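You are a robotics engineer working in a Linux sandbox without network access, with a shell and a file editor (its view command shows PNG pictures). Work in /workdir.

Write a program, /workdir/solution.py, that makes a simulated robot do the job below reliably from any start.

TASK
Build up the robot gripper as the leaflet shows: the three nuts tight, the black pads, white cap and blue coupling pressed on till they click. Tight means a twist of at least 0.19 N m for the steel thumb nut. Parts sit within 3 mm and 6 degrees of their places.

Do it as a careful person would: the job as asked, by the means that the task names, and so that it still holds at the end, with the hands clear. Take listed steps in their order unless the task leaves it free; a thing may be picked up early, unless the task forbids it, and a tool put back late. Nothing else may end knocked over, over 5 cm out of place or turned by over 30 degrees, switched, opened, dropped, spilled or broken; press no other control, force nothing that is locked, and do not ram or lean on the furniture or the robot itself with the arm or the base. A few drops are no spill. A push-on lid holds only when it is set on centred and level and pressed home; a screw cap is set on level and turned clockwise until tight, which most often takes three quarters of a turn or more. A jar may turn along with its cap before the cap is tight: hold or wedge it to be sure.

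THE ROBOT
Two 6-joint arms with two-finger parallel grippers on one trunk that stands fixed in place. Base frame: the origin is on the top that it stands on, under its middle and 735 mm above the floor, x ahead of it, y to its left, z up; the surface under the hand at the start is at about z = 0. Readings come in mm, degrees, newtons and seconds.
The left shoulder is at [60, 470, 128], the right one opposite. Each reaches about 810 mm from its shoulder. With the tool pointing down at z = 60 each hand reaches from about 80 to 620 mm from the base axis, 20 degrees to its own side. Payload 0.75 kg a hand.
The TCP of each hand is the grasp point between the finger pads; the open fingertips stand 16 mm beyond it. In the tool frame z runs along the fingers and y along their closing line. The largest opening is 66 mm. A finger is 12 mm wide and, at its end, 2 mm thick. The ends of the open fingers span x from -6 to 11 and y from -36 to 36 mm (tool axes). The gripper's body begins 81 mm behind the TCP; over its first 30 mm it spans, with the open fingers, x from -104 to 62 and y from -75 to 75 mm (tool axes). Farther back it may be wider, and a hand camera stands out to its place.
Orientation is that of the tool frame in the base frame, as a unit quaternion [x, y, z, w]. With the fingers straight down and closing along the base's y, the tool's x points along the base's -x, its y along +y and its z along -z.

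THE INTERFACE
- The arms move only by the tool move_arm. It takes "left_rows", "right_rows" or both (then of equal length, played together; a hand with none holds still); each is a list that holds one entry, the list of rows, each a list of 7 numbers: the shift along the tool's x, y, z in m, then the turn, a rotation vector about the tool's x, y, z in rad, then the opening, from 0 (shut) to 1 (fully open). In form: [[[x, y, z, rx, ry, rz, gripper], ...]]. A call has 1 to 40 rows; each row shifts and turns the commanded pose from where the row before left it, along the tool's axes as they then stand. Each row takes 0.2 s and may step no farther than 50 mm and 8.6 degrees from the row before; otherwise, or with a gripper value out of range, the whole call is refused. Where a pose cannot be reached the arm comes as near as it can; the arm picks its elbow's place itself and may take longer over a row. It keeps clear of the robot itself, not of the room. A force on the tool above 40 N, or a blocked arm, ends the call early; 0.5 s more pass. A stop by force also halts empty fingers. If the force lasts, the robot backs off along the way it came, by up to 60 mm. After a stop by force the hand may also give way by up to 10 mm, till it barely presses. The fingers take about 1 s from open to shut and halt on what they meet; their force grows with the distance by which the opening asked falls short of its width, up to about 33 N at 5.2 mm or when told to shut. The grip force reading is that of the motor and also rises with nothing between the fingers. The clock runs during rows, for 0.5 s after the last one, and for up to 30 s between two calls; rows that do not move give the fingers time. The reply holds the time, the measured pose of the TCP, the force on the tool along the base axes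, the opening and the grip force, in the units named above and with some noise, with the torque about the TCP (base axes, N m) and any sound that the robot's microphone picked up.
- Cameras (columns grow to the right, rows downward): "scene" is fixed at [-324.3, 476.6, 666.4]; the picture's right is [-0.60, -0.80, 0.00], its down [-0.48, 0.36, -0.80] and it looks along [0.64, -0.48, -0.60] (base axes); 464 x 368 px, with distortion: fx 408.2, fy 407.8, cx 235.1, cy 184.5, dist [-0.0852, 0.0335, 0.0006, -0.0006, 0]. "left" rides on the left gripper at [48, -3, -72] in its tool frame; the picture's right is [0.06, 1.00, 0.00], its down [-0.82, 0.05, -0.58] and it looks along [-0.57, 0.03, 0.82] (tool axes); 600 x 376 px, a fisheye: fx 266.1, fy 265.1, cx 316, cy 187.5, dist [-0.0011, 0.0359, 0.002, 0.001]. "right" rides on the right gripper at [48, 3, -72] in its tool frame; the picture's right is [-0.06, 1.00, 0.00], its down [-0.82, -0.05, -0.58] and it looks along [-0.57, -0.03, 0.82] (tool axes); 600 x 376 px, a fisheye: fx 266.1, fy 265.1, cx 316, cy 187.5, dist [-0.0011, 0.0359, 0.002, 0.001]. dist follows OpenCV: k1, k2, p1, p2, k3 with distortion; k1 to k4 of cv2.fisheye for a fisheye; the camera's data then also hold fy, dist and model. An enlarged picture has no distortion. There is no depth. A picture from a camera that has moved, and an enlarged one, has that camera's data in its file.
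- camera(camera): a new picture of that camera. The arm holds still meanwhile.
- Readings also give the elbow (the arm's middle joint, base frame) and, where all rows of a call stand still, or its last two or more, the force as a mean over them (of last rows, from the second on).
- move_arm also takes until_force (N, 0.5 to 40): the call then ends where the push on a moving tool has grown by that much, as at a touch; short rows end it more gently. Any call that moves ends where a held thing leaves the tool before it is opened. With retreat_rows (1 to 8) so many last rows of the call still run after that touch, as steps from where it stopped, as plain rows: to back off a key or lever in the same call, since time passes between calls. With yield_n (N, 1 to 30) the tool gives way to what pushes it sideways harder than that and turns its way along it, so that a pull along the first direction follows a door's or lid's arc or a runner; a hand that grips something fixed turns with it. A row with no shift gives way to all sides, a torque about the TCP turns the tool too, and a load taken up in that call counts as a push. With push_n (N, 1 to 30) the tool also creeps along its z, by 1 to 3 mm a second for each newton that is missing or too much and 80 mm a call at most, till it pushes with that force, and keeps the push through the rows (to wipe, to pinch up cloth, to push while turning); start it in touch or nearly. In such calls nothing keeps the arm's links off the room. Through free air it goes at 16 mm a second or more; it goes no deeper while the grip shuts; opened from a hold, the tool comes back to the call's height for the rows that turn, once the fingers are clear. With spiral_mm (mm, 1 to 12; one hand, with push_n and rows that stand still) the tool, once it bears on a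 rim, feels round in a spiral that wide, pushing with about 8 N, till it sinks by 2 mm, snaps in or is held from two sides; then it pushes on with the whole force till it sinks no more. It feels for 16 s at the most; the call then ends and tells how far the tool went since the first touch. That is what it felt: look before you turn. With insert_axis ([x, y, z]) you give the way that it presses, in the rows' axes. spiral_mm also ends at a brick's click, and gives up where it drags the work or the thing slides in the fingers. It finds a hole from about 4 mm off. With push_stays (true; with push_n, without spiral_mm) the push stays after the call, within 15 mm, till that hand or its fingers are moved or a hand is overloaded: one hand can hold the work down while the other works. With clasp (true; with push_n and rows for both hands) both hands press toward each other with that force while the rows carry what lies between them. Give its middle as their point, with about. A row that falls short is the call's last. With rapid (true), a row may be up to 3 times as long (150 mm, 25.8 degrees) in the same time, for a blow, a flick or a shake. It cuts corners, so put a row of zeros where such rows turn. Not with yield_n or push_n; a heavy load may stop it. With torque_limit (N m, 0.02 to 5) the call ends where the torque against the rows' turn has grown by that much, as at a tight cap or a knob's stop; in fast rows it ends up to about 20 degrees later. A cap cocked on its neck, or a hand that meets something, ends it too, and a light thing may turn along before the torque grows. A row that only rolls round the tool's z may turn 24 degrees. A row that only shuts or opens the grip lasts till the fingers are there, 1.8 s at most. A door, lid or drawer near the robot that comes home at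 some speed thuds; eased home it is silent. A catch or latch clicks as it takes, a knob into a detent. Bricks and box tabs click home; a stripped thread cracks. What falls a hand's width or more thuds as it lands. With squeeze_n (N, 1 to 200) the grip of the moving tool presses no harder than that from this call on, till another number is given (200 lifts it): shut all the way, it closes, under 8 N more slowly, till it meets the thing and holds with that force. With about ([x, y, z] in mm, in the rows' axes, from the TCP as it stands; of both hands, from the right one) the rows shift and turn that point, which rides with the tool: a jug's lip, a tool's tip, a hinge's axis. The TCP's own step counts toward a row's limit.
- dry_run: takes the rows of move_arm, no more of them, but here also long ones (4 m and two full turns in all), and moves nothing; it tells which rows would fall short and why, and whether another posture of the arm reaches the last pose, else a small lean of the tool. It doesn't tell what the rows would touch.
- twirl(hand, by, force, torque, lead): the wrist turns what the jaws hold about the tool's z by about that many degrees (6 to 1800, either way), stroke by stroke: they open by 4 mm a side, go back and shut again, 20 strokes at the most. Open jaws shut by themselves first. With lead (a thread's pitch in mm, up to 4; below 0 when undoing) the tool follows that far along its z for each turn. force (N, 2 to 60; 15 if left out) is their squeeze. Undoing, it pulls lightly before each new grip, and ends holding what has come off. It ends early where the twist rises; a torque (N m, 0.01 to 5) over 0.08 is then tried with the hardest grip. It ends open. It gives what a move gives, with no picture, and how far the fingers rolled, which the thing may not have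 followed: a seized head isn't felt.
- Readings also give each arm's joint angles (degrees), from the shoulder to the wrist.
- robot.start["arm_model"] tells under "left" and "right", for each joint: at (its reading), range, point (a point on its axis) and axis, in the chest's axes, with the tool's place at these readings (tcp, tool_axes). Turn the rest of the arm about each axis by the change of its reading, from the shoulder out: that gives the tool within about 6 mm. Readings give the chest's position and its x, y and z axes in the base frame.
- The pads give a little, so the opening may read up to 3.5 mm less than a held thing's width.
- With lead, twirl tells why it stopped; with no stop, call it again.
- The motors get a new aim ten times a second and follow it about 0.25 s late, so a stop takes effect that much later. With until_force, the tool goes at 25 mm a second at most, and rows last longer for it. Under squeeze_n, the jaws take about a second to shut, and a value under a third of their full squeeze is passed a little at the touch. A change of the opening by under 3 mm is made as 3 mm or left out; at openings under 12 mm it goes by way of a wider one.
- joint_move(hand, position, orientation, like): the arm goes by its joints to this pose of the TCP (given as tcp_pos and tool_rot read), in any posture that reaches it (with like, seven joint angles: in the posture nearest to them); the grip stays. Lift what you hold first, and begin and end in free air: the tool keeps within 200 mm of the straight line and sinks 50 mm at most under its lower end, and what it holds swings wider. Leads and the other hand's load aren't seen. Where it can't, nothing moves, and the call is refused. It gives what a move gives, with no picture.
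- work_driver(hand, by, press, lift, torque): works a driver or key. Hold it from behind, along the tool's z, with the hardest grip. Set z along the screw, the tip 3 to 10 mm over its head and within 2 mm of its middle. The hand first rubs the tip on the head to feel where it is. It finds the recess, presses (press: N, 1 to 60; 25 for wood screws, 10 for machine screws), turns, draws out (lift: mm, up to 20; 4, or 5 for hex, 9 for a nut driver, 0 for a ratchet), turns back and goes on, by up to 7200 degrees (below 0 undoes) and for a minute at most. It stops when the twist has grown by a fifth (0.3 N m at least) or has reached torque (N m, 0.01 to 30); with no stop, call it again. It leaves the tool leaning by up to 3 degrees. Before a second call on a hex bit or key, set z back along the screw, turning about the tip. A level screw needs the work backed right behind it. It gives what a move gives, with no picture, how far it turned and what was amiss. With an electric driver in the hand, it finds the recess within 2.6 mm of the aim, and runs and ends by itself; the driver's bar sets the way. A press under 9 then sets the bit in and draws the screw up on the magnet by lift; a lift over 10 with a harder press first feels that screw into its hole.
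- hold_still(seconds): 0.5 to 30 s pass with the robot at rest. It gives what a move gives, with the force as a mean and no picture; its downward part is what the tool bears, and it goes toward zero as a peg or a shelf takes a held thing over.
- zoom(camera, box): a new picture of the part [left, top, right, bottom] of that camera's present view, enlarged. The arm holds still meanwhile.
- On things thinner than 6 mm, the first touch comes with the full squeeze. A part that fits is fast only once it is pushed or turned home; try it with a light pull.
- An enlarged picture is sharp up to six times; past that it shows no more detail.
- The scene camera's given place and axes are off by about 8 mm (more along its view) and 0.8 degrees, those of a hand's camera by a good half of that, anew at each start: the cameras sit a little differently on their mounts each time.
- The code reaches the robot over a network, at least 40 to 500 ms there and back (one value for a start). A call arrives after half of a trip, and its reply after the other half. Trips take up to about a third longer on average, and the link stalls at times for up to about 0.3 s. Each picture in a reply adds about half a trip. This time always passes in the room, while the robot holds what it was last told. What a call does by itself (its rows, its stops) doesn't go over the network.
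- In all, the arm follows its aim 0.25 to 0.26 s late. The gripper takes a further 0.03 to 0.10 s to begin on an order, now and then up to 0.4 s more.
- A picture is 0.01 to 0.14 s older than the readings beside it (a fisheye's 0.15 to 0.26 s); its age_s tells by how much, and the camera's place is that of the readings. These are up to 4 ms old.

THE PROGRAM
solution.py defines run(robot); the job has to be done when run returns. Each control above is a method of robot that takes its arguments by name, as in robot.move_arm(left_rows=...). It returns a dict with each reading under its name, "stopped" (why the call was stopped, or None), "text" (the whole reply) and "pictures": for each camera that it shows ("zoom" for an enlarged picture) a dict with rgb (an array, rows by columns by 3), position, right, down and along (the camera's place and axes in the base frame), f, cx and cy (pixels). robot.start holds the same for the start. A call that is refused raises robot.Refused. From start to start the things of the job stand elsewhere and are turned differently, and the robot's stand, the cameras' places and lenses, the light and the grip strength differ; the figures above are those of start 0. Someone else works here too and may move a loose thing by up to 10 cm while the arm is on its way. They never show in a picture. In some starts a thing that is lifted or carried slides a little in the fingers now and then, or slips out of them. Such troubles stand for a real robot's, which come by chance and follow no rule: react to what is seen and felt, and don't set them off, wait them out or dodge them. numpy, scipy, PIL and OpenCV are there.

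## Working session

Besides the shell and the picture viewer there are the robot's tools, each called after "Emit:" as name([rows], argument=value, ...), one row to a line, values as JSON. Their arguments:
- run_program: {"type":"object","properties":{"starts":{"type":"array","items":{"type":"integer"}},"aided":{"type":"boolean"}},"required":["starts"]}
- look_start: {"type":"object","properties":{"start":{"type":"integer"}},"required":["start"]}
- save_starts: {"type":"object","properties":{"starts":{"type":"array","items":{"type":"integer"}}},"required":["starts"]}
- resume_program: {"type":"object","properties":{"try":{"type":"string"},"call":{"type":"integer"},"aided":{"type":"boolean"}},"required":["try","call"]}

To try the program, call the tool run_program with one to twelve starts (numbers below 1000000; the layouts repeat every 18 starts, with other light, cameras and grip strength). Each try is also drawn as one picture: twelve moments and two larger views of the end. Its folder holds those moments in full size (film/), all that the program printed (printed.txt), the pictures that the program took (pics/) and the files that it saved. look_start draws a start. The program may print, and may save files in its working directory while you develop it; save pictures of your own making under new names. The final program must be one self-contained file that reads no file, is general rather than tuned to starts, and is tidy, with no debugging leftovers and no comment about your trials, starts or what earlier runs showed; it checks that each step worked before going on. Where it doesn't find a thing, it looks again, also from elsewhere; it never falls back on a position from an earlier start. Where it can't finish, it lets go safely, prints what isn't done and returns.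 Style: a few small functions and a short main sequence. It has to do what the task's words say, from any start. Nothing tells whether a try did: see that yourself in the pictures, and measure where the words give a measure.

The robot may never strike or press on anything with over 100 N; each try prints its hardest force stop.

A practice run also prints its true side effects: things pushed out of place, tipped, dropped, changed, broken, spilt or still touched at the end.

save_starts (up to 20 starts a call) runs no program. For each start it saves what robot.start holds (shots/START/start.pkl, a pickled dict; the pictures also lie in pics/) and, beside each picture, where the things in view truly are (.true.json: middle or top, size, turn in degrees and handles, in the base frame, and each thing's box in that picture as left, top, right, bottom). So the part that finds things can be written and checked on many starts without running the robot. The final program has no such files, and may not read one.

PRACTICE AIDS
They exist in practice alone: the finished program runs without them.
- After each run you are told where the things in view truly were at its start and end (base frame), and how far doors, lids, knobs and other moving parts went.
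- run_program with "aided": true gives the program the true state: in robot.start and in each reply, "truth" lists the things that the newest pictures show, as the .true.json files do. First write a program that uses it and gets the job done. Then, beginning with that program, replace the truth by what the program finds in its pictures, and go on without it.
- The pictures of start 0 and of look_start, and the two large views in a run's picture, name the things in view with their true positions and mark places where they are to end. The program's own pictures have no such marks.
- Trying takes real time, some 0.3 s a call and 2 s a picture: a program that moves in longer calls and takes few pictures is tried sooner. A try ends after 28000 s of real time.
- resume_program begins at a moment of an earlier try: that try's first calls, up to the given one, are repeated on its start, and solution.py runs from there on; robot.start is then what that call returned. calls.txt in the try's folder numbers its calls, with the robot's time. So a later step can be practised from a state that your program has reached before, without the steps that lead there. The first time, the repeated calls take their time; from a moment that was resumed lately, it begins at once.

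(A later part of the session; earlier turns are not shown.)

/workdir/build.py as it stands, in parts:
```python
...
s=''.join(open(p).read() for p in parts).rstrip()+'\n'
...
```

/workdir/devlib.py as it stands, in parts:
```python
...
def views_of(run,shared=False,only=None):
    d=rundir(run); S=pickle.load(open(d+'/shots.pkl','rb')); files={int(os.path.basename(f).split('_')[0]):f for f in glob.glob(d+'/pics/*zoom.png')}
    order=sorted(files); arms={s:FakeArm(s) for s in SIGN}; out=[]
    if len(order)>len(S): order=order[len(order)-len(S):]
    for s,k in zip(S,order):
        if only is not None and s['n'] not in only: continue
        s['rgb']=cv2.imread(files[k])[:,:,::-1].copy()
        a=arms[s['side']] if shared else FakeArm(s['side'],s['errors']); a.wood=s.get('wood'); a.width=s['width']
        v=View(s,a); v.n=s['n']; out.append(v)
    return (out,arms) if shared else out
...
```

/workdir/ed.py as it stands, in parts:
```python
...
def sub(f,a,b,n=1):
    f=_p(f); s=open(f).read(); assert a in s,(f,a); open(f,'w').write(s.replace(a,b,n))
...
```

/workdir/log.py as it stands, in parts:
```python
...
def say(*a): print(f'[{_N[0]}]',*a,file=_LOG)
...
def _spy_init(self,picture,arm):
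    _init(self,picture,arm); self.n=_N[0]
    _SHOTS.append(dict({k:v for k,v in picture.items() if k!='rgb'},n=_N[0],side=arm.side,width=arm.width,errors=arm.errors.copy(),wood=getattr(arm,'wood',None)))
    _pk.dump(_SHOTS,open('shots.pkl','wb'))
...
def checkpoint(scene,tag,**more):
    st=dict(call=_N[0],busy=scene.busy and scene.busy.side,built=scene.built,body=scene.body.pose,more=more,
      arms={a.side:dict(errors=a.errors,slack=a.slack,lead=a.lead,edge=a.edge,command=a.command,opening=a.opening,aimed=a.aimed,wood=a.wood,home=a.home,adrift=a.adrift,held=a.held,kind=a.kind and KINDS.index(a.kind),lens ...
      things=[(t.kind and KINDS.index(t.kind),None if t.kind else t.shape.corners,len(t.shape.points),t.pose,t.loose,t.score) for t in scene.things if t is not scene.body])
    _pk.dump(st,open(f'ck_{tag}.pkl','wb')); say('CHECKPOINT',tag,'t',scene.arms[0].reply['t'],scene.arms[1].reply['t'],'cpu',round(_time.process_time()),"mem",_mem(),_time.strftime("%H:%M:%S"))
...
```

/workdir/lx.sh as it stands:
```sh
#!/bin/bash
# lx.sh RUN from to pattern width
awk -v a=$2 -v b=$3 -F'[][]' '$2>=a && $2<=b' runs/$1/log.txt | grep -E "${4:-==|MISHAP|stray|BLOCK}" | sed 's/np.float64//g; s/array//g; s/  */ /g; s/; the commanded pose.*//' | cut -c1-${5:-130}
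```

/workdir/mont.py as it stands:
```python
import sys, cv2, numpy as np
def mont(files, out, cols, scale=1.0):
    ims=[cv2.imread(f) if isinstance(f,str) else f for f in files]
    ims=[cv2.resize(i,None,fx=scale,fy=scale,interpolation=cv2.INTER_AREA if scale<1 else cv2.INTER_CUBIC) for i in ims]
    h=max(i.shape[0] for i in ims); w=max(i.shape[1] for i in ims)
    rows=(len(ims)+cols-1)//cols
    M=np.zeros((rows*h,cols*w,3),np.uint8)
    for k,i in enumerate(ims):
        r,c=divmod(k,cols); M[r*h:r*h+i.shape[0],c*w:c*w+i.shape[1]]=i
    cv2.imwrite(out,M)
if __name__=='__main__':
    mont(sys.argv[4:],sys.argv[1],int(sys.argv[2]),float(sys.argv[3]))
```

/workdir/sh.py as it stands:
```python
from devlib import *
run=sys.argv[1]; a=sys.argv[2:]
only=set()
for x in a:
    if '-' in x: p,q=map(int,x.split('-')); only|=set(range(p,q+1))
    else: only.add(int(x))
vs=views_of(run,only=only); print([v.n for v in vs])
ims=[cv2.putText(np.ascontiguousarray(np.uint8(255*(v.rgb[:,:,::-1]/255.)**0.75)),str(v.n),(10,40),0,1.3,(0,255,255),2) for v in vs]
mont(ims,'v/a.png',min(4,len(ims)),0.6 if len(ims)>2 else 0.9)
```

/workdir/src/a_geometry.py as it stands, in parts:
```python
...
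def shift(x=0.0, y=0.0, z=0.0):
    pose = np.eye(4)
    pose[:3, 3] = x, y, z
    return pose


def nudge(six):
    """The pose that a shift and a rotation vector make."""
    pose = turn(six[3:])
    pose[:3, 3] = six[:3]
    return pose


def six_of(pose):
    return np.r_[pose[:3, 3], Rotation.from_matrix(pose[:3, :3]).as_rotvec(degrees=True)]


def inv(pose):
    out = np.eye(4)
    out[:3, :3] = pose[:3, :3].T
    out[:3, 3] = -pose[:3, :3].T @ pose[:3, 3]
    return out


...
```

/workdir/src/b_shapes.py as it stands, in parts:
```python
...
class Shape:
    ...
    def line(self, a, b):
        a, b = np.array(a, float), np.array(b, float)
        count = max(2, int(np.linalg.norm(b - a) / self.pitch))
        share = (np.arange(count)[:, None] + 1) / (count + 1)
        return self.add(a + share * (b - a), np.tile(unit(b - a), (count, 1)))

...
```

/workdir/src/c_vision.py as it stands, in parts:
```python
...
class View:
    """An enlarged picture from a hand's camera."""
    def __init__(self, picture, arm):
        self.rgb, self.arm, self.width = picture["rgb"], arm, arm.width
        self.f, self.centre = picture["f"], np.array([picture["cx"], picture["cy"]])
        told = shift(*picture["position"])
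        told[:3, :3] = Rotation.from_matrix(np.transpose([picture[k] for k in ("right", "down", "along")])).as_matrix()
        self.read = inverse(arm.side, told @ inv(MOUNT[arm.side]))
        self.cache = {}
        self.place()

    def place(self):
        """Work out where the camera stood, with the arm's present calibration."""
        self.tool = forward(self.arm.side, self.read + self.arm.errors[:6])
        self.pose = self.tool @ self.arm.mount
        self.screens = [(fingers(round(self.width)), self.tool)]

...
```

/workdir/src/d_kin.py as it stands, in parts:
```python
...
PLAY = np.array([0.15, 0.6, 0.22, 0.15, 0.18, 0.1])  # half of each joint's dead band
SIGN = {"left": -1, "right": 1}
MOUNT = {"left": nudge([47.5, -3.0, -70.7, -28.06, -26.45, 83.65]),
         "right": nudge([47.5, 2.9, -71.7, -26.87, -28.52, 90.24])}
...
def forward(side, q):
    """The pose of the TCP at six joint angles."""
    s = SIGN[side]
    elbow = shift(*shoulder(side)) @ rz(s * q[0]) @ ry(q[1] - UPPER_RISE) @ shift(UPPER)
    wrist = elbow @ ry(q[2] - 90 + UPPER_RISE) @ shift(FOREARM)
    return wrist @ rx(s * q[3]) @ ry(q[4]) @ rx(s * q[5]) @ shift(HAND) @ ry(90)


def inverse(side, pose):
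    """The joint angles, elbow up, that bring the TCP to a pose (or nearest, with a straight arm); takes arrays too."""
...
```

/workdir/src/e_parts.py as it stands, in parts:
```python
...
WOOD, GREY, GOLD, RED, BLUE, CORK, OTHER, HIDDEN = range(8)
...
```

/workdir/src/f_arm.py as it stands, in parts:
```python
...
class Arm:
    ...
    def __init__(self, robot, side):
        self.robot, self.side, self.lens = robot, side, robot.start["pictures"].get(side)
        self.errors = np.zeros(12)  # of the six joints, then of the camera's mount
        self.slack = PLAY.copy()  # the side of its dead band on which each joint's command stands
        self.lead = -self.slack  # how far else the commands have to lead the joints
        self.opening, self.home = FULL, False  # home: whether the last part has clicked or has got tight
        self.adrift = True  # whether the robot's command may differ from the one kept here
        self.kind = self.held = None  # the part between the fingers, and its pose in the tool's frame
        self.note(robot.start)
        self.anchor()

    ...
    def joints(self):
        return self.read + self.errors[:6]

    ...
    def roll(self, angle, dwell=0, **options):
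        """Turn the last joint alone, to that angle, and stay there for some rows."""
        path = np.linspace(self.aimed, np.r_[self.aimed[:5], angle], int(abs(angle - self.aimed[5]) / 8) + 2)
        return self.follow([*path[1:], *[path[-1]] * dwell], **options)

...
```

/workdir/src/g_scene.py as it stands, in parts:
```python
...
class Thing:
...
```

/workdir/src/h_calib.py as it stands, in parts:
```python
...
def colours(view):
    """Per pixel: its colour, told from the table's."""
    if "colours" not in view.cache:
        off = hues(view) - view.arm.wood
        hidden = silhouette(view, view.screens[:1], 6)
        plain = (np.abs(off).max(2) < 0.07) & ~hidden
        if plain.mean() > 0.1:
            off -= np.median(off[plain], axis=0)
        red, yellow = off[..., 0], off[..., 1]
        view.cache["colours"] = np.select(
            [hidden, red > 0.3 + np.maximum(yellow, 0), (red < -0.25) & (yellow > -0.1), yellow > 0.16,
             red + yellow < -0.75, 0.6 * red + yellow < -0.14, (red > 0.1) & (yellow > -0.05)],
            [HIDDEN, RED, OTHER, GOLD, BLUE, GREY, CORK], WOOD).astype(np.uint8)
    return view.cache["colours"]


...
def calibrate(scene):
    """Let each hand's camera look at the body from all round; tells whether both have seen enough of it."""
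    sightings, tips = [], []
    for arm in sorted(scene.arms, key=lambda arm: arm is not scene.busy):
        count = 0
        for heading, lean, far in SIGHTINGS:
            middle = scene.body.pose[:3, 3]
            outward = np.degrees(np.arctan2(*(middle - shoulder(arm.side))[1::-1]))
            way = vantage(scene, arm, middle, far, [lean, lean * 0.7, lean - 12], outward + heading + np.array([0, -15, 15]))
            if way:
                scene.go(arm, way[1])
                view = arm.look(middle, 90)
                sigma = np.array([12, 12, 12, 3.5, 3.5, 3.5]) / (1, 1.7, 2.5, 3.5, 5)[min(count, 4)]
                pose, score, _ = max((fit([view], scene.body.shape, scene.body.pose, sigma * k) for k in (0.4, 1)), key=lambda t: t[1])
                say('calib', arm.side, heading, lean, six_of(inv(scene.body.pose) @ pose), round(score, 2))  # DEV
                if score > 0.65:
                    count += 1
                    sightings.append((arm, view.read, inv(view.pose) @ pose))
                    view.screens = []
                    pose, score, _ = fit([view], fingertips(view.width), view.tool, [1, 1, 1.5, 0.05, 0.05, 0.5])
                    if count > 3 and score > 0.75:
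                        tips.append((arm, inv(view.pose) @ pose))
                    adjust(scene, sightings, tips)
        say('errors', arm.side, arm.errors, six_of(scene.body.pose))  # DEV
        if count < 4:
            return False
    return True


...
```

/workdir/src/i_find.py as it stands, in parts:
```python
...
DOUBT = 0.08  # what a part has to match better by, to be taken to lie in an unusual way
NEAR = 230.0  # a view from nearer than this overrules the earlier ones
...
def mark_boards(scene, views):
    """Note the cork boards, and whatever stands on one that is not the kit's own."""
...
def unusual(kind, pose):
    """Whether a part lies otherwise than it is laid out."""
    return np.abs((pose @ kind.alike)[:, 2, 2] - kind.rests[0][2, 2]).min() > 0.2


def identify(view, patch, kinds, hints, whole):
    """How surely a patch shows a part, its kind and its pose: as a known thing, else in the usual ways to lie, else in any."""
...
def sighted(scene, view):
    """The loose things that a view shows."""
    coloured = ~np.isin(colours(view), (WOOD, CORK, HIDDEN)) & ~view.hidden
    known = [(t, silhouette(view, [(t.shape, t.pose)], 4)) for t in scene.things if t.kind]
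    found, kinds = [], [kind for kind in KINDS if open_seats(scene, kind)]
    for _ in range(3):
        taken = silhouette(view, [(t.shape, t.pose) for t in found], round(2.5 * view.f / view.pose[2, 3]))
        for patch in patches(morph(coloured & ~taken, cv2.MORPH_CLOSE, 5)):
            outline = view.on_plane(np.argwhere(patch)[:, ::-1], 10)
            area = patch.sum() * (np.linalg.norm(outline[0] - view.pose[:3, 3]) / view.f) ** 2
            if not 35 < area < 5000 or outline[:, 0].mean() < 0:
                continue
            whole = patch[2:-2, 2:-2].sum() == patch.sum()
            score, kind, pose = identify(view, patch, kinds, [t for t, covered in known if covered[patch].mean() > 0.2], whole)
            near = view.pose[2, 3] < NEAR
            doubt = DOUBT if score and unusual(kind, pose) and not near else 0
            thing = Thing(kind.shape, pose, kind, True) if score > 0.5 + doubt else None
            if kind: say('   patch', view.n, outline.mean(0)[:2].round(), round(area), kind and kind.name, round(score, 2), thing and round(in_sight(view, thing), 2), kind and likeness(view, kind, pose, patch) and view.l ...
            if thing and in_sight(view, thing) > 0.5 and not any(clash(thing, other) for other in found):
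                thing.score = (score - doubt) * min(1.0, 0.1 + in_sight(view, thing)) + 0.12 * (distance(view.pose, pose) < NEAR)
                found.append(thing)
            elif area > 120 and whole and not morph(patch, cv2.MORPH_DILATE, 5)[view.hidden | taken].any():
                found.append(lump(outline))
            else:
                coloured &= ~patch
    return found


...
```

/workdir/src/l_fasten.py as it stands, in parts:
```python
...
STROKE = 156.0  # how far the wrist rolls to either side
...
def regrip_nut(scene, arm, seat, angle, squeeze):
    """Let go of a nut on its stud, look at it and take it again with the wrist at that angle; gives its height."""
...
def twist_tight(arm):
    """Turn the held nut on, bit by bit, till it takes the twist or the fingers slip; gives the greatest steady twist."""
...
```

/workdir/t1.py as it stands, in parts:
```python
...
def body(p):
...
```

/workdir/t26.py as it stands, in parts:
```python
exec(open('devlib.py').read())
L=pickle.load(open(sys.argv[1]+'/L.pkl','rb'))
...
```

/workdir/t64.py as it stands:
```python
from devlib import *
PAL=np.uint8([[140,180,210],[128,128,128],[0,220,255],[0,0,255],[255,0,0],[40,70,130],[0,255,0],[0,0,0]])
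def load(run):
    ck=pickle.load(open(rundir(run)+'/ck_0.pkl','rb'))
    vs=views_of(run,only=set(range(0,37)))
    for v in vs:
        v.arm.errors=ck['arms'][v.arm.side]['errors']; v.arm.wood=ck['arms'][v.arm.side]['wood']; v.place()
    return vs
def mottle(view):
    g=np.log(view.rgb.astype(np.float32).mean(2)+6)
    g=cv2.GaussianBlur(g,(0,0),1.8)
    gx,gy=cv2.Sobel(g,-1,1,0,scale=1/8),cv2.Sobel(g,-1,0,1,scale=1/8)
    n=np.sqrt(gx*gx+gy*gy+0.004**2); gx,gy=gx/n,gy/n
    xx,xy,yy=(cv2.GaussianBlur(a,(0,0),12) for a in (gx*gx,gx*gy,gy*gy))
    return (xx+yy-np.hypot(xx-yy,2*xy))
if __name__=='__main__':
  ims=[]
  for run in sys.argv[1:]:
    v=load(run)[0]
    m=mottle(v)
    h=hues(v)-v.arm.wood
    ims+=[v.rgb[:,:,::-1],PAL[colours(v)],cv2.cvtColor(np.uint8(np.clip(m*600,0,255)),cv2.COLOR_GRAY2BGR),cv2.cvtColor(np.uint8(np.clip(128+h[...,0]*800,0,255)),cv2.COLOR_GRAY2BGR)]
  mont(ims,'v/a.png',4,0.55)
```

View /workdir/v/a.png

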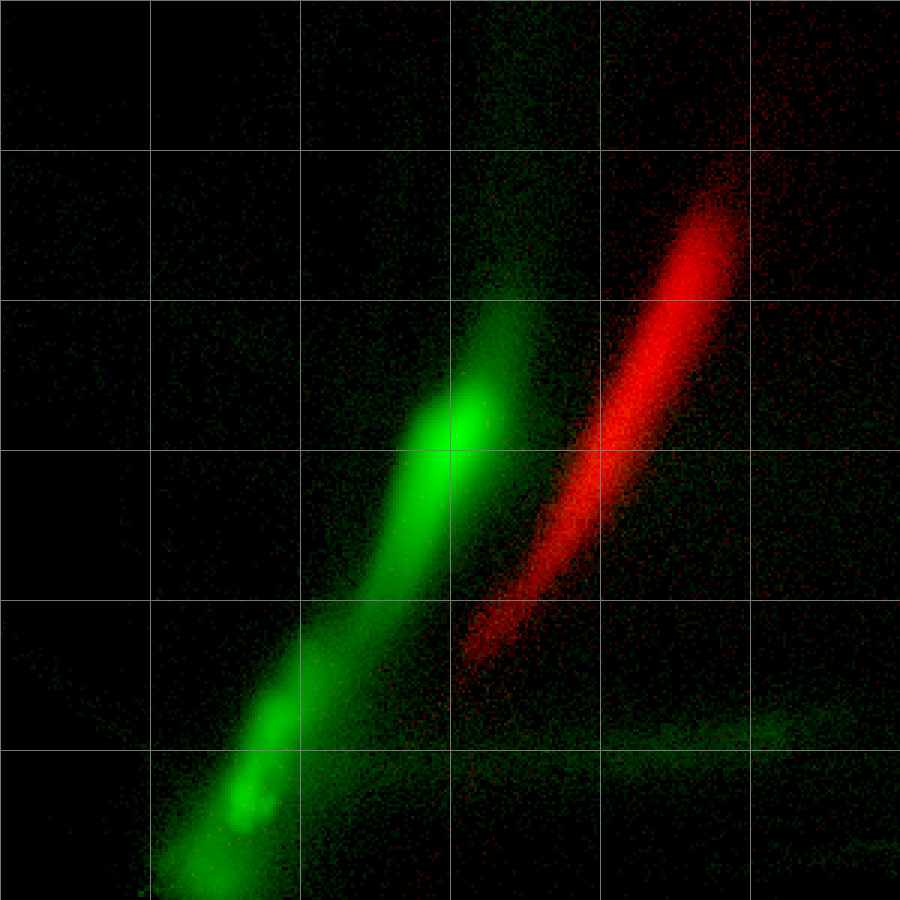

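```bash
cd /workdir; cp -r src src_bak7; cat ed.py; python3 - <<'EOF'
from ed import *
sub('h_calib','''        red, yellow = off[..., 0], off[..., 1]
        view.cache["colours"] = np.select(
            [hidden, red > 0.3 + np.maximum(yellow, 0), (red < -0.25) & (yellow > -0.1), yellow > 0.16,
             red + yellow < -0.75, 0.6 * red + yellow < -0.14, (red > 0.1) & (yellow > -0.05)],
            [HIDDEN, RED, OTHER, GOLD, BLUE, GREY, CORK], WOOD).astype(np.uint8)''','''        red, yellow = off[..., 0], off[..., 1]
        ruddy = red - 0.55 * yellow > 0.055
        view.cache["colours"] = np.select(
            [hidden, red > 0.3 + np.maximum(yellow, 0), (red < -0.25) & (yellow > -0.1), yellow > 0.16 + 0.06 * ruddy,
             red + yellow < -0.75, 0.6 * red + yellow < -0.14, ruddy],
            [HIDDEN, RED, OTHER, GOLD, BLUE, GREY, CORK], WOOD).astype(np.uint8)''')
EOF
cat > t66.py <<'EOF'
from t64 import *
import devlib
class S: pass
for run in sys.argv[1:]:
    out=[]
    devlib.say=lambda *a: out.append([round(x) for x in (*a[1],*a[2])]+[round(float(a[3]),2),round(float(a[4]),2)])
    sc=S(); sc.things=[]; mark_boards(sc,load(run)); print(run,out,flush=True)
EOF
python3 t66.py $(cd runs; ls -d 035_* 030_start{18,19,20,21,23,26}) > v/o1.txt & python3 t66.py $(cd runs; ls -d 031_* 030_start{28,30,32,33,34,35}) > v/o2.txt; wait; cat v/o1.txt v/o2.txt; cat det.sh
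```

```text
import re
def _p(f):
    f=f if f.endswith('.py') else f+'.py'
    return '/workdir/'+(f if '/' in f or f in('log.py',) else 'src/'+f)
def sub(f,a,b,n=1):
    f=_p(f); s=open(f).read(); assert a in s,(f,a); open(f,'w').write(s.replace(a,b,n))
def fun(f,name,new):
    """replace a top-level def or a method"""
    f=_p(f); s=open(f).read(); m=re.search(r'^def '+name+r'\(.*?(?=^\S|\Z)',s,re.S|re.M)
    if m: s=s[:m.start()]+(new.strip('\n')+'\n\n\n' if new else '')+s[m.end():]
    else:
        m=re.search(r'^    def '+name+r'\(.*?\n(?=\n+ {0,4}\S|\n*\Z)',s,re.S|re.M); assert m,name
        s=s[:m.start()]+(new.strip('\n')+'\n' if new else '')+s[m.end()+(not new):]
    open(f,'w').write(s)
030_start18 [[256, -234, 140, 96, 0.81, 0.02], [260, 454, 164, 104, 0.7, 0.24]]
030_start19 [[252, -238, 140, 88, 0.8, 0.03], [262, 452, 100, 168, 0.73, 0.23]]
030_start20 [[249, -233, 90, 145, 0.8, 0.03], [256, 456, 168, 104, 0.68, 0.24]]
030_start21 [[256, -236, 144, 88, 0.82, 0.02], [268, 452, 96, 168, 0.8, 0.16]]
030_start23 [[256, -236, 144, 96, 0.8, 0.02], [258, 452, 168, 100, 0.78, 0.25]]
030_start26 [[239, -207, 144, 97, 0.82, 0.03], [262, 450, 100, 164, 0.85, 0.19]]
035_start54 [[256, -232, 136, 96, 0.8, 0.03], [260, 454, 164, 104, 0.76, 0.24]]
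035_start55 [[252, -236, 144, 88, 0.8, 0.02], [262, 452, 100, 168, 0.71, 0.21]]
035_start56 [[252, -236, 144, 96, 0.82, 0.03], [256, 456, 168, 104, 0.76, 0.24]]
035_start57 [[256, -236, 144, 88, 0.81, 0.02], [266, 452, 168, 100, 0.78, 0.2]]
035_start58 [[250, -236, 144, 92, 0.8, 0.03], [258, 454, 100, 164, 0.79, 0.21]]
035_start59 [[256, -236, 144, 96, 0.8, 0.03], [258, 450, 164, 100, 0.77, 0.26]]
035_start60 [[256, -236, 144, 88, 0.79, 0.02], [262, 456, 168, 100, 0.78, 0.23]]
035_start61 [[254, -236, 144, 100, 0.79, 0.03], [258, 454, 100, 164, 0.68, 0.22]]
035_start62 [[238, -207, 144, 98, 0.83, 0.02], [262, 450, 164, 100, 0.76, 0.21]]
035_start63 [[260, -238, 140, 96, 0.8, 0.02], [270, 452, 168, 100, 0.79, 0.16]]
035_start64 [[258, -236, 144, 100, 0.8, 0.02], [270, 450, 164, 100, 0.79, 0.19]]
035_start65 [[252, 458, 172, 104, 0.67, 0.3], [270, -217, 150, 101, 0.75, 0.02]]
030_start28 [[258, -236, 144, 100, 0.8, 0.02], [270, 452, 100, 168, 0.79, 0.21]]
030_start30 [[264, -234, 148, 96, 0.85, 0.02], [266, 454, 164, 100, 0.78, 0.22]]
030_start32 [[255, -233, 149, 94, 0.81, 0.03], [254, 454, 164, 100, 0.71, 0.27]]
030_start33 [[260, 496, 152, 104, 0.68, 0.23], [258, -184, 144, 92, 0.76, 0.02]]
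030_start34 [[258, -234, 148, 92, 0.83, 0.02], [264, 452, 104, 168, 0.8, 0.23]]
030_start35 [[256, -236, 144, 88, 0.82, 0.02], [266, 456, 100, 168, 0.67, 0.21]]
031_start37 [[250, -240, 144, 92, 0.79, 0.01], [262, 452, 100, 168, 0.77, 0.24]]
031_start38 [[252, -236, 144, 96, 0.82, 0.03], [256, 456, 168, 104, 0.72, 0.25]]
031_start39 [[256, -236, 144, 88, 0.83, 0.02], [266, 454, 100, 164, 0.82, 0.2]]
031_start42 [[256, -236, 144, 96, 0.81, 0.03], [260, 456, 168, 104, 0.75, 0.23]]
031_start46 [[258, -236, 144, 100, 0.81, 0.02], [270, 450, 164, 100, 0.77, 0.22]]
031_start47 [[252, 458, 172, 104, 0.77, 0.3], [270, -216, 150, 101, 0.77, 0.02]]
031_start48 [[264, -232, 144, 96, 0.85, 0.01], [266, 454, 164, 100, 0.79, 0.21]]
031_start49 [[256, -232, 144, 96, 0.81, 0.02], [258, 456, 100, 168, 0.74, 0.22]]
031_start50 [[256, -236, 144, 96, 0.81, 0.01], [254, 454, 100, 164, 0.7, 0.26]]
031_start51 [[257, 494, 102, 150, 0.74, 0.22], [260, -182, 140, 96, 0.79, 0.03]]
031_start52 [[256, -234, 148, 88, 0.86, 0.02], [264, 454, 104, 164, 0.8, 0.22]]
031_start53 [[256, -236, 144, 88, 0.81, 0.02], [264, 456, 168, 104, 0.79, 0.17]]
export OMP_NUM_THREADS=1 OPENBLAS_NUM_THREADS=1; (o=a python3 t19.py 013_start11 013_start13 013_start16 013_start2 > v/a.txt 2>&1 &  o=b python3 t19.py 013_start4 013_start7 013_start8 012_start0 012_start5 > v/b.txt 2>&1; wait); cat v/a.txt v/b.txt
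```

```bash
cd /workdir; python3 - <<'EOF'
from ed import *
sub('i_find','''            score, kind, pose = identify(view, patch, kinds, [t for t, covered in known if covered[patch].mean() > 0.2], whole)
            near = view.pose[2, 3] < NEAR
            doubt = DOUBT if score and unusual(kind, pose) and not near else 0
            thing = Thing(kind.shape, pose, kind, True) if score > 0.5 + doubt else None
''','''            hints = [t for t, covered in known if covered[patch].mean() > 0.2]
            score, kind, pose = identify(view, patch, kinds, hints, whole)
            doubt = DOUBT if score and unusual(kind, pose) and view.pose[2, 3] >= NEAR else 0
            least = 0.4 if any(t.kind is kind and t.score > 0.55 for t in hints) else 0.5
            thing = Thing(kind.shape, pose, kind, True) if score > least + doubt else None
''')
EOF
./lx.sh 035_start63 385 467 "regrip|inspect|STOP|MISHAP|lower|body|TEXT|off" 150; python3 sh.py 035_start63 425-466
```

```text
[388] body [ 0.28 -0.1 0.08 -0.12 0.02 -0.02] 0.88
[388] off [-0.24 0.28 2.52 -0.01 0.08 0.14]
[389] lower 13.0 [-0.36 -0.37 13.42 -0.09 0.14] [0.0, 0.4, 0.9] False
[390] lower 9.0 [ 0.04 -0.65 9.42 -0.09 0.17] [0.0, 0.6, 2.7] False
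[391] lower 5.0 [-0.11 -0.03 6.41 -0.02 0.25] [2.6, 5.5, 10.0] False
[397] body [-0.14 -0.26 -0.04 0.05 0.05 -0.18] 0.85
[397] inspect [ 0.03 0.14 6.09 -0.18 0.16 -0. ] 0.81 0.83 26
[397] regrip [ 0.25 0.37 -1.58]
[404] body [-0.35 0.35 -0.19 -0.04 0.06 0.24] 0.85
[404] inspect [ 0.16 -0.38 5.61 0.22 -0.03 -0. ] 0.79 0.82 27
[404] regrip [ 0.89 0.51 -3.24]
[412] body [ 0.25 -0.36 -0.23 -0.11 0.07 0.04] 0.84
[412] inspect [ 0.05 -0.66 4.89 0.45 -0.07 0. ] 0.79 0.83 26
[412] regrip [ 0.23 0.21 -2.86]
[420] body [-0.33 0.12 0.09 0.05 0.07 -0.09] 0.86
[420] inspect [ 0.06 -0.27 3.84 0.21 -0.07 0. ] 0.8 0.83 26
[420] regrip [ 0.16 -0.66 -1.66]
[427] body [-0.23 0.37 -0.22 0.21 0.27 -0.97] 0.83
[427] inspect [ 0.12 0.38 3.15 -0.43 0.1 -0. ] 0.82 0.83 27
[427] regrip [ 0.63 1.05 -1.4 ]
[434] body [ 0.83 -0.18 1.84 -0.1 0.24 0.45] 0.69
[434] inspect [-0.01 0.05 0.47 0.07 -0.28 0. ] 0.82 0.83 27
[434] regrip [ 0.21 0.82 -2.08]
[442] body [-0.39 -0.09 0.06 0.12 0.03 0.29] 0.85
[442] inspect [ 0.13 0.24 0.95 -0.38 0. -0. ] 0.82 0.83 27
[442] regrip [ 0.56 -0.35 -1.04]
[445] STOP move_arm stopped in row 21 (right hand): the torque grew by the amount asked
[449] body [ 0.16 -0.07 0.59 -0.12 0.5 -0.03] 0.79
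[449] inspect [ 0.23 0. -0.45 0.12 0.19 0. ] 0.29 0.78 26
[449] MISHAP the nut does not show on its stud
[452] body [-0.13 0.19 0.5 -0.08 -0.12 0.04] 0.78
[452] inspect [ 0.33 -0.23 -2.67 0.11 0.29 0. ] 0.27 0.74 21
[455] body [ 0.26 -0.55 -0.2 -0.02 0.03 -0.36] 0.61
[455] inspect [-0.16 0.34 5.06 -0.23 -0.11 -0. ] 0.29 0.59 15
[457] body [-0.34 0.72 -0.06 0.07 0.06 0.61] 0.7
[457] inspect [ 0.02 -0.48 -3.9 0.25 0.03 -0. ] 0.21 0.67 18
[459] body [-0.21 0.56 0.54 0.02 -0.11 -0.14] 0.73
[459] inspect [-0.08 -0.17 12.54 0.14 -0.04 0. ] 0.21 0.61 27
[459] MISHAP the part does not show in its seat
[427, 434, 442, 449, 452, 455, 457, 459, 463, 465]
```

View /workdir/v/a.png

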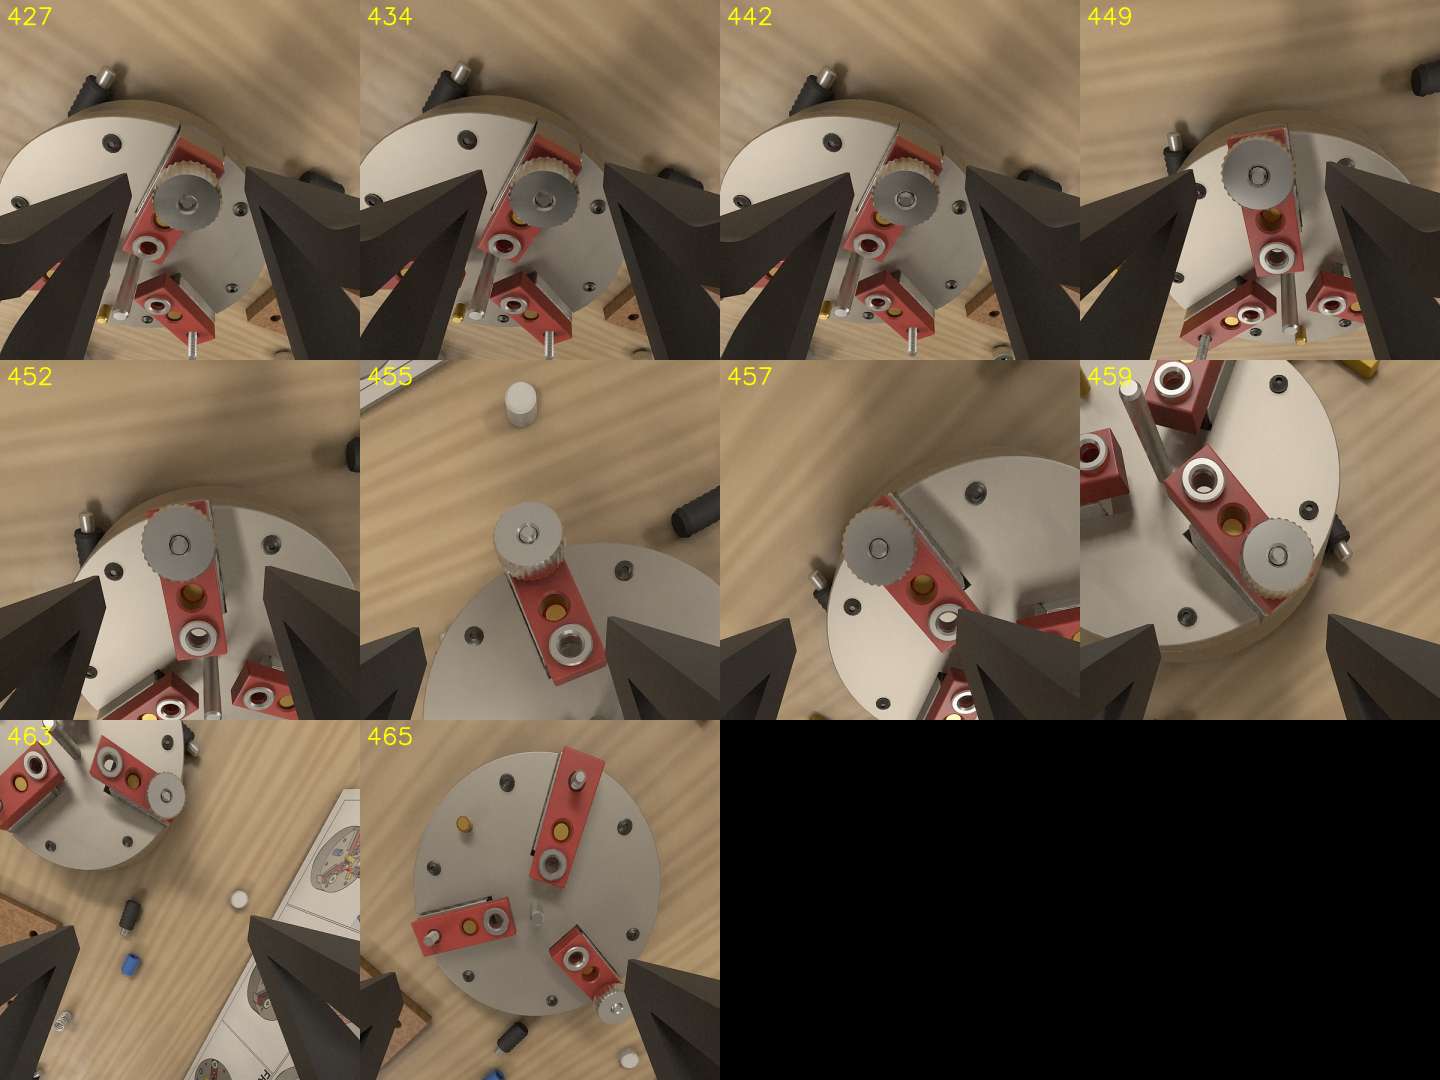

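```bash
cd /workdir; for r in runs/035_start5[4-9] runs/035_start6[0-5]; do echo -n "$r: "; grep -E "torque grew|regrip" $r/log.txt | grep -A1 "torque grew" | grep regrip | sed 's/ *regrip//; s/  */ /g' | tr '\n' ' '; echo; done; grep -E "^\[(44[2-9])\]" runs/035_start63/log.txt | cut -c1-400; sed -n 440,452p runs/035_start63/calls.txt | cut -c1-300
```

```text
runs/035_start54: [451] [ 1.08 -1.53 2.72] [553] [ 0.32 -0.71 0.07] [660] [-0.76 0.15 -0.01] 
runs/035_start55: [423] [0.97 2.48 0.33] [522] [0.94 1.86 4.13] [618] [1.78 0.97 1.71] 
runs/035_start56: [601] [ 0.67 -0.09 1.94] [731] [-0.34 -1.36 -3.67] [828] [ 0.13 1.08 -0.03] 
runs/035_start57: [573] [ 0.58 -0.09 3.79] [687] [0.76 1.67 1.06] [794] [2.41 0.87 2.17] [823] [ 0.05 -1. 1.81] 
runs/035_start58: 
runs/035_start59: [453] [ 0.58 -2.15 -1.25] [597] [-1.01 -6.97 10.61] [720] [-0.09 0.33 2.34] 
runs/035_start60: [520] [0.46 0.85 3.34] [628] [0.15 0.74 2.21] [749] [-0.9 -0.29 -0.13] 
runs/035_start61: [435] [-0.97 0.1 3.29] [546] [0.46 0.65 0.5 ] [655] [0.88 0.94 1.53] 
runs/035_start62: [432] [1.43 1.34 1.76] [541] [ 1.21 -1.56 -1.44] [656] [ 1.4 -0.73 -0.21] [684] [-0.97 0.22 -3.26] 
runs/035_start63: [589] [ 1.68 2.1 -3.65] [649] [ 3.36 -3.33 -1. ] 
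runs/035_start64: [444] [ 0.62 -0.06 5.9 ] [545] [0.33 0.57 1.36] [656] [ 0.42 -0.6 4.23] 
runs/035_start65: [522] [ 2.07 -0.93 2.34] [628] [2.33 2.56 5.07] [658] [-6.84 -0.48 -6.36] [757] [1.46 0.68 1.92] 
[442]     body [-0.39 -0.09  0.06  0.12  0.03  0.29] 0.85
[442]     inspect [ 0.13  0.24  0.95 -0.38  0.   -0.  ] 0.82 0.83 27
[442]     regrip [ 0.56 -0.35 -1.04]
[445] STOP move_arm stopped in row 21 (right hand): the torque grew by the amount asked; the commanded pose is now the measured one 1115.5
[449]     body [ 0.16 -0.07  0.59 -0.12  0.5  -0.03] 0.79
[449]     inspect [ 0.23  0.   -0.45  0.12  0.19  0.  ] 0.29 0.78 26
[449] MISHAP the nut does not show on its stud
440 1096.9 s move_arm
441 1105.8 s move_arm
442 1106.1 s zoom
443 1108.8 s move_arm
444 1110.1 s move_arm
445 1115.5 s move_arm
446 1116.8 s move_arm
447 1118.0 s move_arm
448 1121.9 s move_arm
449 1122.2 s zoom
450 1124.1 s move_arm
451 1126.0 s move_arm
452 1126.3 s zoom
```

```bash
cd /workdir; python3 - <<'EOF'
from ed import *
sub('c_vision','''        self.read = inverse(arm.side, told @ inv(MOUNT[arm.side]))
''','''        arm.mountings.append(six_of(inv(forward(arm.side, arm.read) @ MOUNT[arm.side]) @ told))
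        self.read = inverse(arm.side, told @ inv(MOUNT[arm.side] @ nudge(np.median(arm.mountings, axis=0))))
''')
sub('f_arm','''        self.slack = PLAY.copy()''','''        self.mountings = []  # per picture: how far off the usual mount the readings put the camera
        self.slack = PLAY.copy()''')
sub('h_calib',"say('errors', arm.side, arm.errors, six_of(scene.body.pose))","say('errors', arm.side, arm.errors, six_of(scene.body.pose), np.median(arm.mountings, axis=0), np.std(arm.mountings, axis=0))")
sub('log.py',"arms={a.side:dict(errors=a.errors,","arms={a.side:dict(mountings=a.mountings[-40:],errors=a.errors,")
sub('log.py',"side=arm.side,width=arm.width,errors","side=arm.side,read=self.read,width=arm.width,errors")
sub('devlib.py',"        v=View(s,a); v.n=s['n']; out.append(v)","        a.mountings=[np.zeros(6)]*3; a.read=np.array([0,0,90,0,90,0.])\n        v=View(s,a); v.n=s['n']; out.append(v)\n        if 'read' in s: v.read=s['read']; v.place()")
EOF
cat > x12.py <<'EOF'
def screw_down(scene, arm, seat):
    for k in range(12):
        arm.line(shift(z=-1) @ arm.aim)
        ms=[]
        for a in ([STROKE] if k<5 else np.linspace(-STROKE,STROKE,7)[1:]):
            arm.roll(SIGN[arm.side] * a, dwell=3); ms.append(arm.reply[arm.side+'_moment'][2])
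            say('   part', k, a, arm.reply[arm.side+'_moment'], arm.reply[arm.side+'_force'], arm.width, arm.reply[arm.side+'_grasp_force'], (arm.pose-arm.aim)[:3,3], round(arm.aimed[5]-arm.joints[5],1))
        arm.line(shift(z=1) @ arm.aim)
        height = regrip_nut(scene, arm, seat, -STROKE, [8,8,8,8,8,8,8,8,12,16,20,8][k])
    regrip_nut(scene, arm, seat, 40-STROKE, 200)
    twist_tight(arm)
    say('mountings', np.median(arm.mountings,0), np.std(arm.mountings,0))
    raise SystemExit
EOF
cat build.py | cut -c1-220; python3 build.py log.py x12.py runs/035_start63/ck_9i.pkl
```

```text
import sys,glob,base64,pickle
# usage: build.py [dev tail files] [checkpoint.pkl]
parts=sorted(glob.glob('/workdir/src/*.py'))
s=''.join(open(p).read() for p in parts).rstrip()+'\n'
if len(sys.argv)==1: s=''.join(l for l in s.splitlines(True) if '# DEV' not in l)
else: s+='\nSTATE=None\n'
for t in sys.argv[1:]:
    if t.endswith('.pkl'):
        s+='\nimport base64\nSTATE=_pk.loads(base64.b64decode(%r))\n'%base64.b64encode(open(t,'rb').read()); print('resume at call',pickle.load(open(t,'rb'))['call'])
    elif '=' in t: s+='\n'+t+'\n'
    else: s+='\n\n'+open(t).read()
open('/workdir/solution.py','w').write(s)
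resume at call 583Traceback (most recent call last):
  File "<stdin>", line 11, in <module>
  File "/workdir/ed.py", line 6, in sub
    f=_p(f); s=open(f).read(); assert a in s,(f,a); open(f,'w').write(s.replace(a,b,n))
               ~~~~^^^
FileNotFoundError: [Errno 2] No such file or directory: '/workdir/src/devlib.py'
```

```bash
cd /workdir; python3 - <<'EOF'
from ed import *
sub('./devlib.py',"        v=View(s,a); v.n=s['n']; out.append(v)","        a.mountings=[np.zeros(6)]*3; a.read=np.array([0,0,90,0,90,0.])\n        v=View(s,a); v.n=s['n']; out.append(v)\n        if 'read' in s: v.read=s['read']; v.place()")
EOF
grep -h "CHECKPOINT 9i" runs/035_start*/log.txt | cut -c1-30 | tr '\n' ' '; python3 build.py log.py x12.py runs/035_start55/ck_9i.pkl
```

```text
[393] CHECKPOINT 9i t 739.9 79 [363] CHECKPOINT 9i t 674.2 72 [543] CHECKPOINT 9i t 1288.5 1 [506] CHECKPOINT 9i t 1307.8 1 [391] CHECKPOINT 9i t 800.1 86 [457] CHECKPOINT 9i t 957.6 99 [372] CHECKPOINT 9i t 823.9 89 [366] CHECKPOINT 9i t 745.1 79 [391] CHECKPOINT 9i t 755.3 93 [583] CHECKPOINT 9i t 755.3 13 [384] CHECKPOINT 9i t 778.3 82 [464] CHECKPOINT 9i t 862.5 92 resume at call 363
```

Emit:
resume_program(try="035_start55", call=363)

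```text
start 55: the program crashed; ended at 992 s after 103 calls; force stops 0; side effects: finger is still touched; jaw thumb nut is still touched; picture: runs/037_start55/film.png
truly, at the start (base frame, mm): base jaw middle [374.0, 139.0, 24.0], turned 76.0 degrees; brass dowel middle [416.0, -14.0, 11.0], turned 96.0 degrees; gripper finger middle [328.0, 226.0, 8.0], turned 81.0 degrees; base jaw middle [195.0, 94.0, 24.0], turned -116.0 degrees; brass dowel middle [290.0, 85.0, 11.0], turned -114.0 degrees; gripper finger middle [221.0, 199.0, 8.0], turned 132.0 degrees; base jaw middle [79.0, 256.0, 24.0], turned 28.0 degrees; brass dowel middle [260.0, -126.0, 11.0], turned 5.0 degrees; gripper finger middle [168.0, 299.0, 8.0], turned 1.0 degrees; ejector spring middle [354.0, 46.0, 13.0], turned -131.0 degrees; ejector star middle [429.0, 311.0, 4.0], turned -175.0 degrees; steel thumb nut middle [475.0, -195.0, 8.0], turned 110.0 degrees; grip pad middle [358.0, -191.0, 8.0], turned 89.0 degrees; steel thumb nut middle [449.0, -309.0, 8.0], turned -88.0 degrees; grip pad middle [199.0, -336.0, 8.0], turned 121.0 degrees; steel thumb nut middle [183.0, -70.0, 8.0], turned 154.0 degrees
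truly, at the end (base frame, mm): base jaw middle [258.0, 26.0, 70.0], turned 120.0 degrees; brass dowel middle [329.0, -19.0, 67.0], turned 79.0 degrees; gripper finger middle [334.0, -18.0, 75.0], turned -6.0 degrees; base jaw middle [340.0, -20.0, 71.0], turned -1.0 degrees; brass dowel middle [264.0, 17.0, 66.0], turned 111.0 degrees; gripper finger middle [262.0, 21.0, 74.0], turned 120.0 degrees; base jaw middle [258.0, -67.0, 70.0], turned -120.0 degrees; brass dowel middle [263.0, -58.0, 66.0], turned -10.0 degrees; gripper finger middle [262.0, -62.0, 74.0], turned -120.0 degrees; ejector spring middle [354.0, 46.0, 13.0], turned -131.0 degrees; ejector star middle [429.0, 311.0, 4.0], turned -175.0 degrees; steel thumb nut middle [353.0, -20.0, 86.0], turned 37.0 degrees; grip pad middle [358.0, -191.0, 8.0], turned 89.0 degrees; steel thumb nut middle [449.0, -309.0, 8.0], turned -88.0 degrees; grip pad middle [199.0, -336.0, 8.0], turned 121.0 degrees; steel thumb nut middle [183.0, -70.0, 8.0], turned 154.0 degrees
Traceback (most recent call last):
  File "solution.py", line 1903, in run
    if resumed(scene): all(do_step(scene, kind) for kind in KINDS)  # DEV
       ~~~~~~~^^^^^^^
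  File "solution.py", line 1967, in resumed
    if more: go_on(scene,more)
             ~~~~~^^^^^^^^^^^^
  File "solution.py", line 1975, in go_on
    try: build_in(scene,arm,seat,stand)
         ~~~~~~~~^^^^^^^^^^^^^^^^^^^^^^
  File "solution.py", line 1816, in build_in
    screw_down(scene, arm, seat)
    ~~~~~~~~~~^^^^^^^^^^^^^^^^^^
  File "solution.py", line 1984, in screw_down
    arm.roll(SIGN[arm.side] * a, dwell=3); ms.append(arm.reply[arm.side+'_moment'][2])
    ~~~~~~~~^^^^^^^^^^^^^^^^^^^^^^^^^^^^^
  File "solution.py", line 727, in roll
    return self.follow([*path[1:], *[path[-1]] * dwell], **options)
           ~~~~~~~~~~~^^^^^^^^^^^^^^^^^^^^^^^^^^^^^^^^^^^^^^^^^^^^^
  File "solution.py", line 693, in follow
    raise Mishap(self.reply["stopped"])
<run_path>.Mishap: stopped in row 5 (right hand): the arm was blocked (hand on something outside); the commanded pose is now the measured one
```

```bash
cd /workdir; ./lx.sh 037_start55 363 500 "part|regrip|inspect|STOP|twist|mount" 170
```

```text
[365] part 0 156.0 [-0.23, 0.15, 0.07] [0.0, 0.7, 9.5] 24.5 33.2 [ 0.02 -0.24 2. ] 0.4
[369] inspect [ 0.45 0.29 5.49 -0.5 0.54 -0. ] 0.84 0.82 29
[369] regrip [ 1.5 0.46 -3.58]
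[375] part 1 156.0 [0.18, 0.05, 0.03] [-2.9, -3.3, -0.1] 24.9 6.8 [ 0.48 -0.47 -4.8 ] 0.3
[379] inspect [ 0.31 0.48 4.88 -0.64 0.33 -0. ] 0.82 0.82 28
[379] regrip [ 0.63 -0.19 -1.45]
[383] part 2 156.0 [0.07, 0.04, 0.07] [-1.2, -0.9, 0.4] 24.9 6.6 [ 0.48 -0.17 -5.21] 0.3
[387] inspect [ 0.28 0.35 4.16 -0.44 0.18 -0. ] 0.82 0.82 29
[387] regrip [ 0.55 -1.16 -4.5 ]
[392] part 3 156.0 [-0.13, 0.18, 0.05] [3.1, 4.1, 2.4] 24.9 7.0 [ 0.72 0.14 -4.06] 0.5
[396] inspect [ 0.27 0.38 3.37 -0.53 0.23 -0. ] 0.8 0.82 28
[396] regrip [ 0.33 -0.56 -1.55]
[400] part 4 156.0 [-0.15, 0.18, 0.05] [4.9, 6.0, 3.9] 24.9 5.3 [ 0.62 -0.17 -4.95] 0.4
[404] inspect [ 0.1 0.55 2.59 -0.32 0.33 -0. ] 0.81 0.82 28
[404] regrip [ 0.8 -1. -3.09]
[408] part 5 -104.0 [0.23, -0.11, 0.05] [-2.0, -2.8, -0.1] 25.3 7.8 [-0.51 1.09 -4.23] 0.4
[409] part 5 -52.0 [0.23, -0.07, 0.05] [-1.5, -2.3, 0.5] 24.9 6.8 [ 0.29 1.5 -4.12] 0.2
[410] part 5 0.0 [-0.02, 0.21, 0.05] [3.3, 6.8, 3.7] 24.9 7.0 [ 1.97 0.6 -4.23] 0.6
[411] part 5 52.0 [0.18, -0.01, 0.02] [1.4, 0.5, 0.6] 24.9 7.2 [ 2.56 -0.41 -5.02] 0.1
[412] part 5 104.0 [-0.12, 0.13, 0.01] [2.2, 5.7, 3.4] 24.9 7.2 [ 2.17 -0.71 -5.31] 0.3
[413] part 5 156.0 [-0.22, 0.12, 0.08] [3.9, 4.1, 6.0] 24.9 6.7 [ 1.07 -1.12 -5.21] 0.6
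[417] inspect [ 0.34 0.4 1.94 -0.41 0.21 -0. ] 0.82 0.81 29
[417] regrip [ 0.9 -0.95 -4.03]
[421] part 6 -104.0 [0.25, -0.09, 0.06] [-4.4, -6.8, -0.6] 25.5 8.2 [-0.5 0.85 -2.87] 0.3
[422] part 6 -52.0 [0.07, -0.14, 0.04] [-1.8, -4.0, 0.5] 24.9 6.6 [ 0.4 0.05 -3.86] 0.7
[423] part 6 0.0 [-0.03, 0.2, 0.03] [1.1, 0.6, 2.2] 24.9 6.8 [ 0.59 -0.05 -3.97] 0.4
[424] part 6 52.0 [0.13, 0.03, 0.05] [-0.6, 0.5, -0.4] 24.9 6.5 [ 0.89 0.05 -4.36] 0.4
[425] part 6 104.0 [0.15, -0.03, 0.01] [-1.2, -1.1, -0.3] 24.9 6.2 [ 0.58 -0.36 -4.86] 0.3
[426] part 6 156.0 [-0.05, 0.19, 0.03] [0.5, 1.8, 2.2] 24.9 6.3 [ 0.19 -0.26 -4.96] 0.3
[430] inspect [ 0.66 -0.24 0.28 -0.01 0.4 -0. ] 0.85 0.81 29
[430] regrip [ 0.57 -1.37 -4.16]
[434] part 7 -104.0 [0.14, 0.04, 0.06] [0.1, 1.3, 2.4] 25.3 8.5 [ 0.56 0.14 -3.89] 0.2
[435] part 7 -52.0 [-0.01, -0.08, 0.05] [0.2, 1.2, 2.4] 25.3 8.7 [ 0.75 0.13 -4.09] 0.4
[436] part 7 0.0 [-0.22, 0.07, 0.02] [3.3, 4.9, 4.0] 25.3 8.1 [ 0.94 -0.27 -4.1 ] 0.6
[437] part 7 52.0 [0.25, -0.02, 0.07] [-0.4, -1.4, -0.4] 24.9 7.0 [ 0.65 -0.37 -4.78] 0.4
[438] part 7 104.0 [-0.15, 0.07, 0.05] [1.1, 3.1, 2.3] 21.7 7.8 [-6.09 4.34 -3.92] 0.3
[439] part 7 156.0 [0.05, 0.1, 0.28] [12.1, 21.4, -0.8] 12.9 5.0 [-1.46 12.1 -2.06] 1.5
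[443] inspect [ 0.16 0.94 0.23 -0.88 0.29 -0. ] 0.8 0.82 29
[443] regrip [ 1.52 0.31 -1.67]
[447] part 8 -104.0 [0.26, -0.08, 0.07] [-3.6, -3.6, -0.9] 25.6 7.3 [-2.66 2.29 -2.49] 0.8
[448] part 8 -52.0 [0.21, -0.11, 0.06] [-2.8, -3.4, 0.9] 25.5 6.6 [-0.28 1.4 -2.08] 0.7
[449] part 8 0.0 [0.2, -0.08, 0.06] [-6.1, -9.0, 1.1] 24.7 5.6 [-1.57 -0.83 -3.65] 0.5
[450] part 8 52.0 [-0.23, 0.1, 0.03] [0.0, 3.6, 6.5] 23.9 6.3 [-4.56 1.37 -4.48] 0.2
[451] part 8 104.0 [0.07, -0.08, 0.45] [-9.3, -14.5, 0.3] 38.2 7.8 [-7.11 0.46 -5.22] 3.0
[452] part 8 156.0 [-0.07, 0.12, 0.59] [-11.4, -22.4, 7.0] 33.8 4.4 [ 4.61 -16.29 -6.74] 3.8
[456] inspect [ 0.44 -0.06 -1.24 -0.03 0.31 -0. ] 0.66 0.85 29
[456] regrip [ 1.15 -1.88 -3.66]
[461] part 9 -104.0 [0.12, -0.06, 0.11] [-3.4, -3.9, -0.3] 25.5 10.8 [-1.92 1.84 -2.67] 0.7
[462] part 9 -52.0 [0.24, -0.14, 0.13] [-2.0, -2.4, 0.1] 25.3 10.3 [-0.33 1.74 -2.77] 0.8
[463] part 9 0.0 [-0.29, 0.06, 0.21] [1.1, 1.9, 9.5] 24.5 9.9 [-1.12 -0.77 -3.22] 1.3
[464] part 9 52.0 [0.01, -0.06, 0.05] [-6.8, -8.1, 1.1] 21.5 9.9 [-7.28 2.21 -3.67] 0.8
[465] part 9 104.0 [-0.26, -0.04, 0.94] [-7.8, -9.0, 10.5] 35.0 14.4 [-17.86 3.5 -3.61] 5.7
[466] STOP move_arm stopped in row 5 (right hand): the arm was blocked (hand on something outside)
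```

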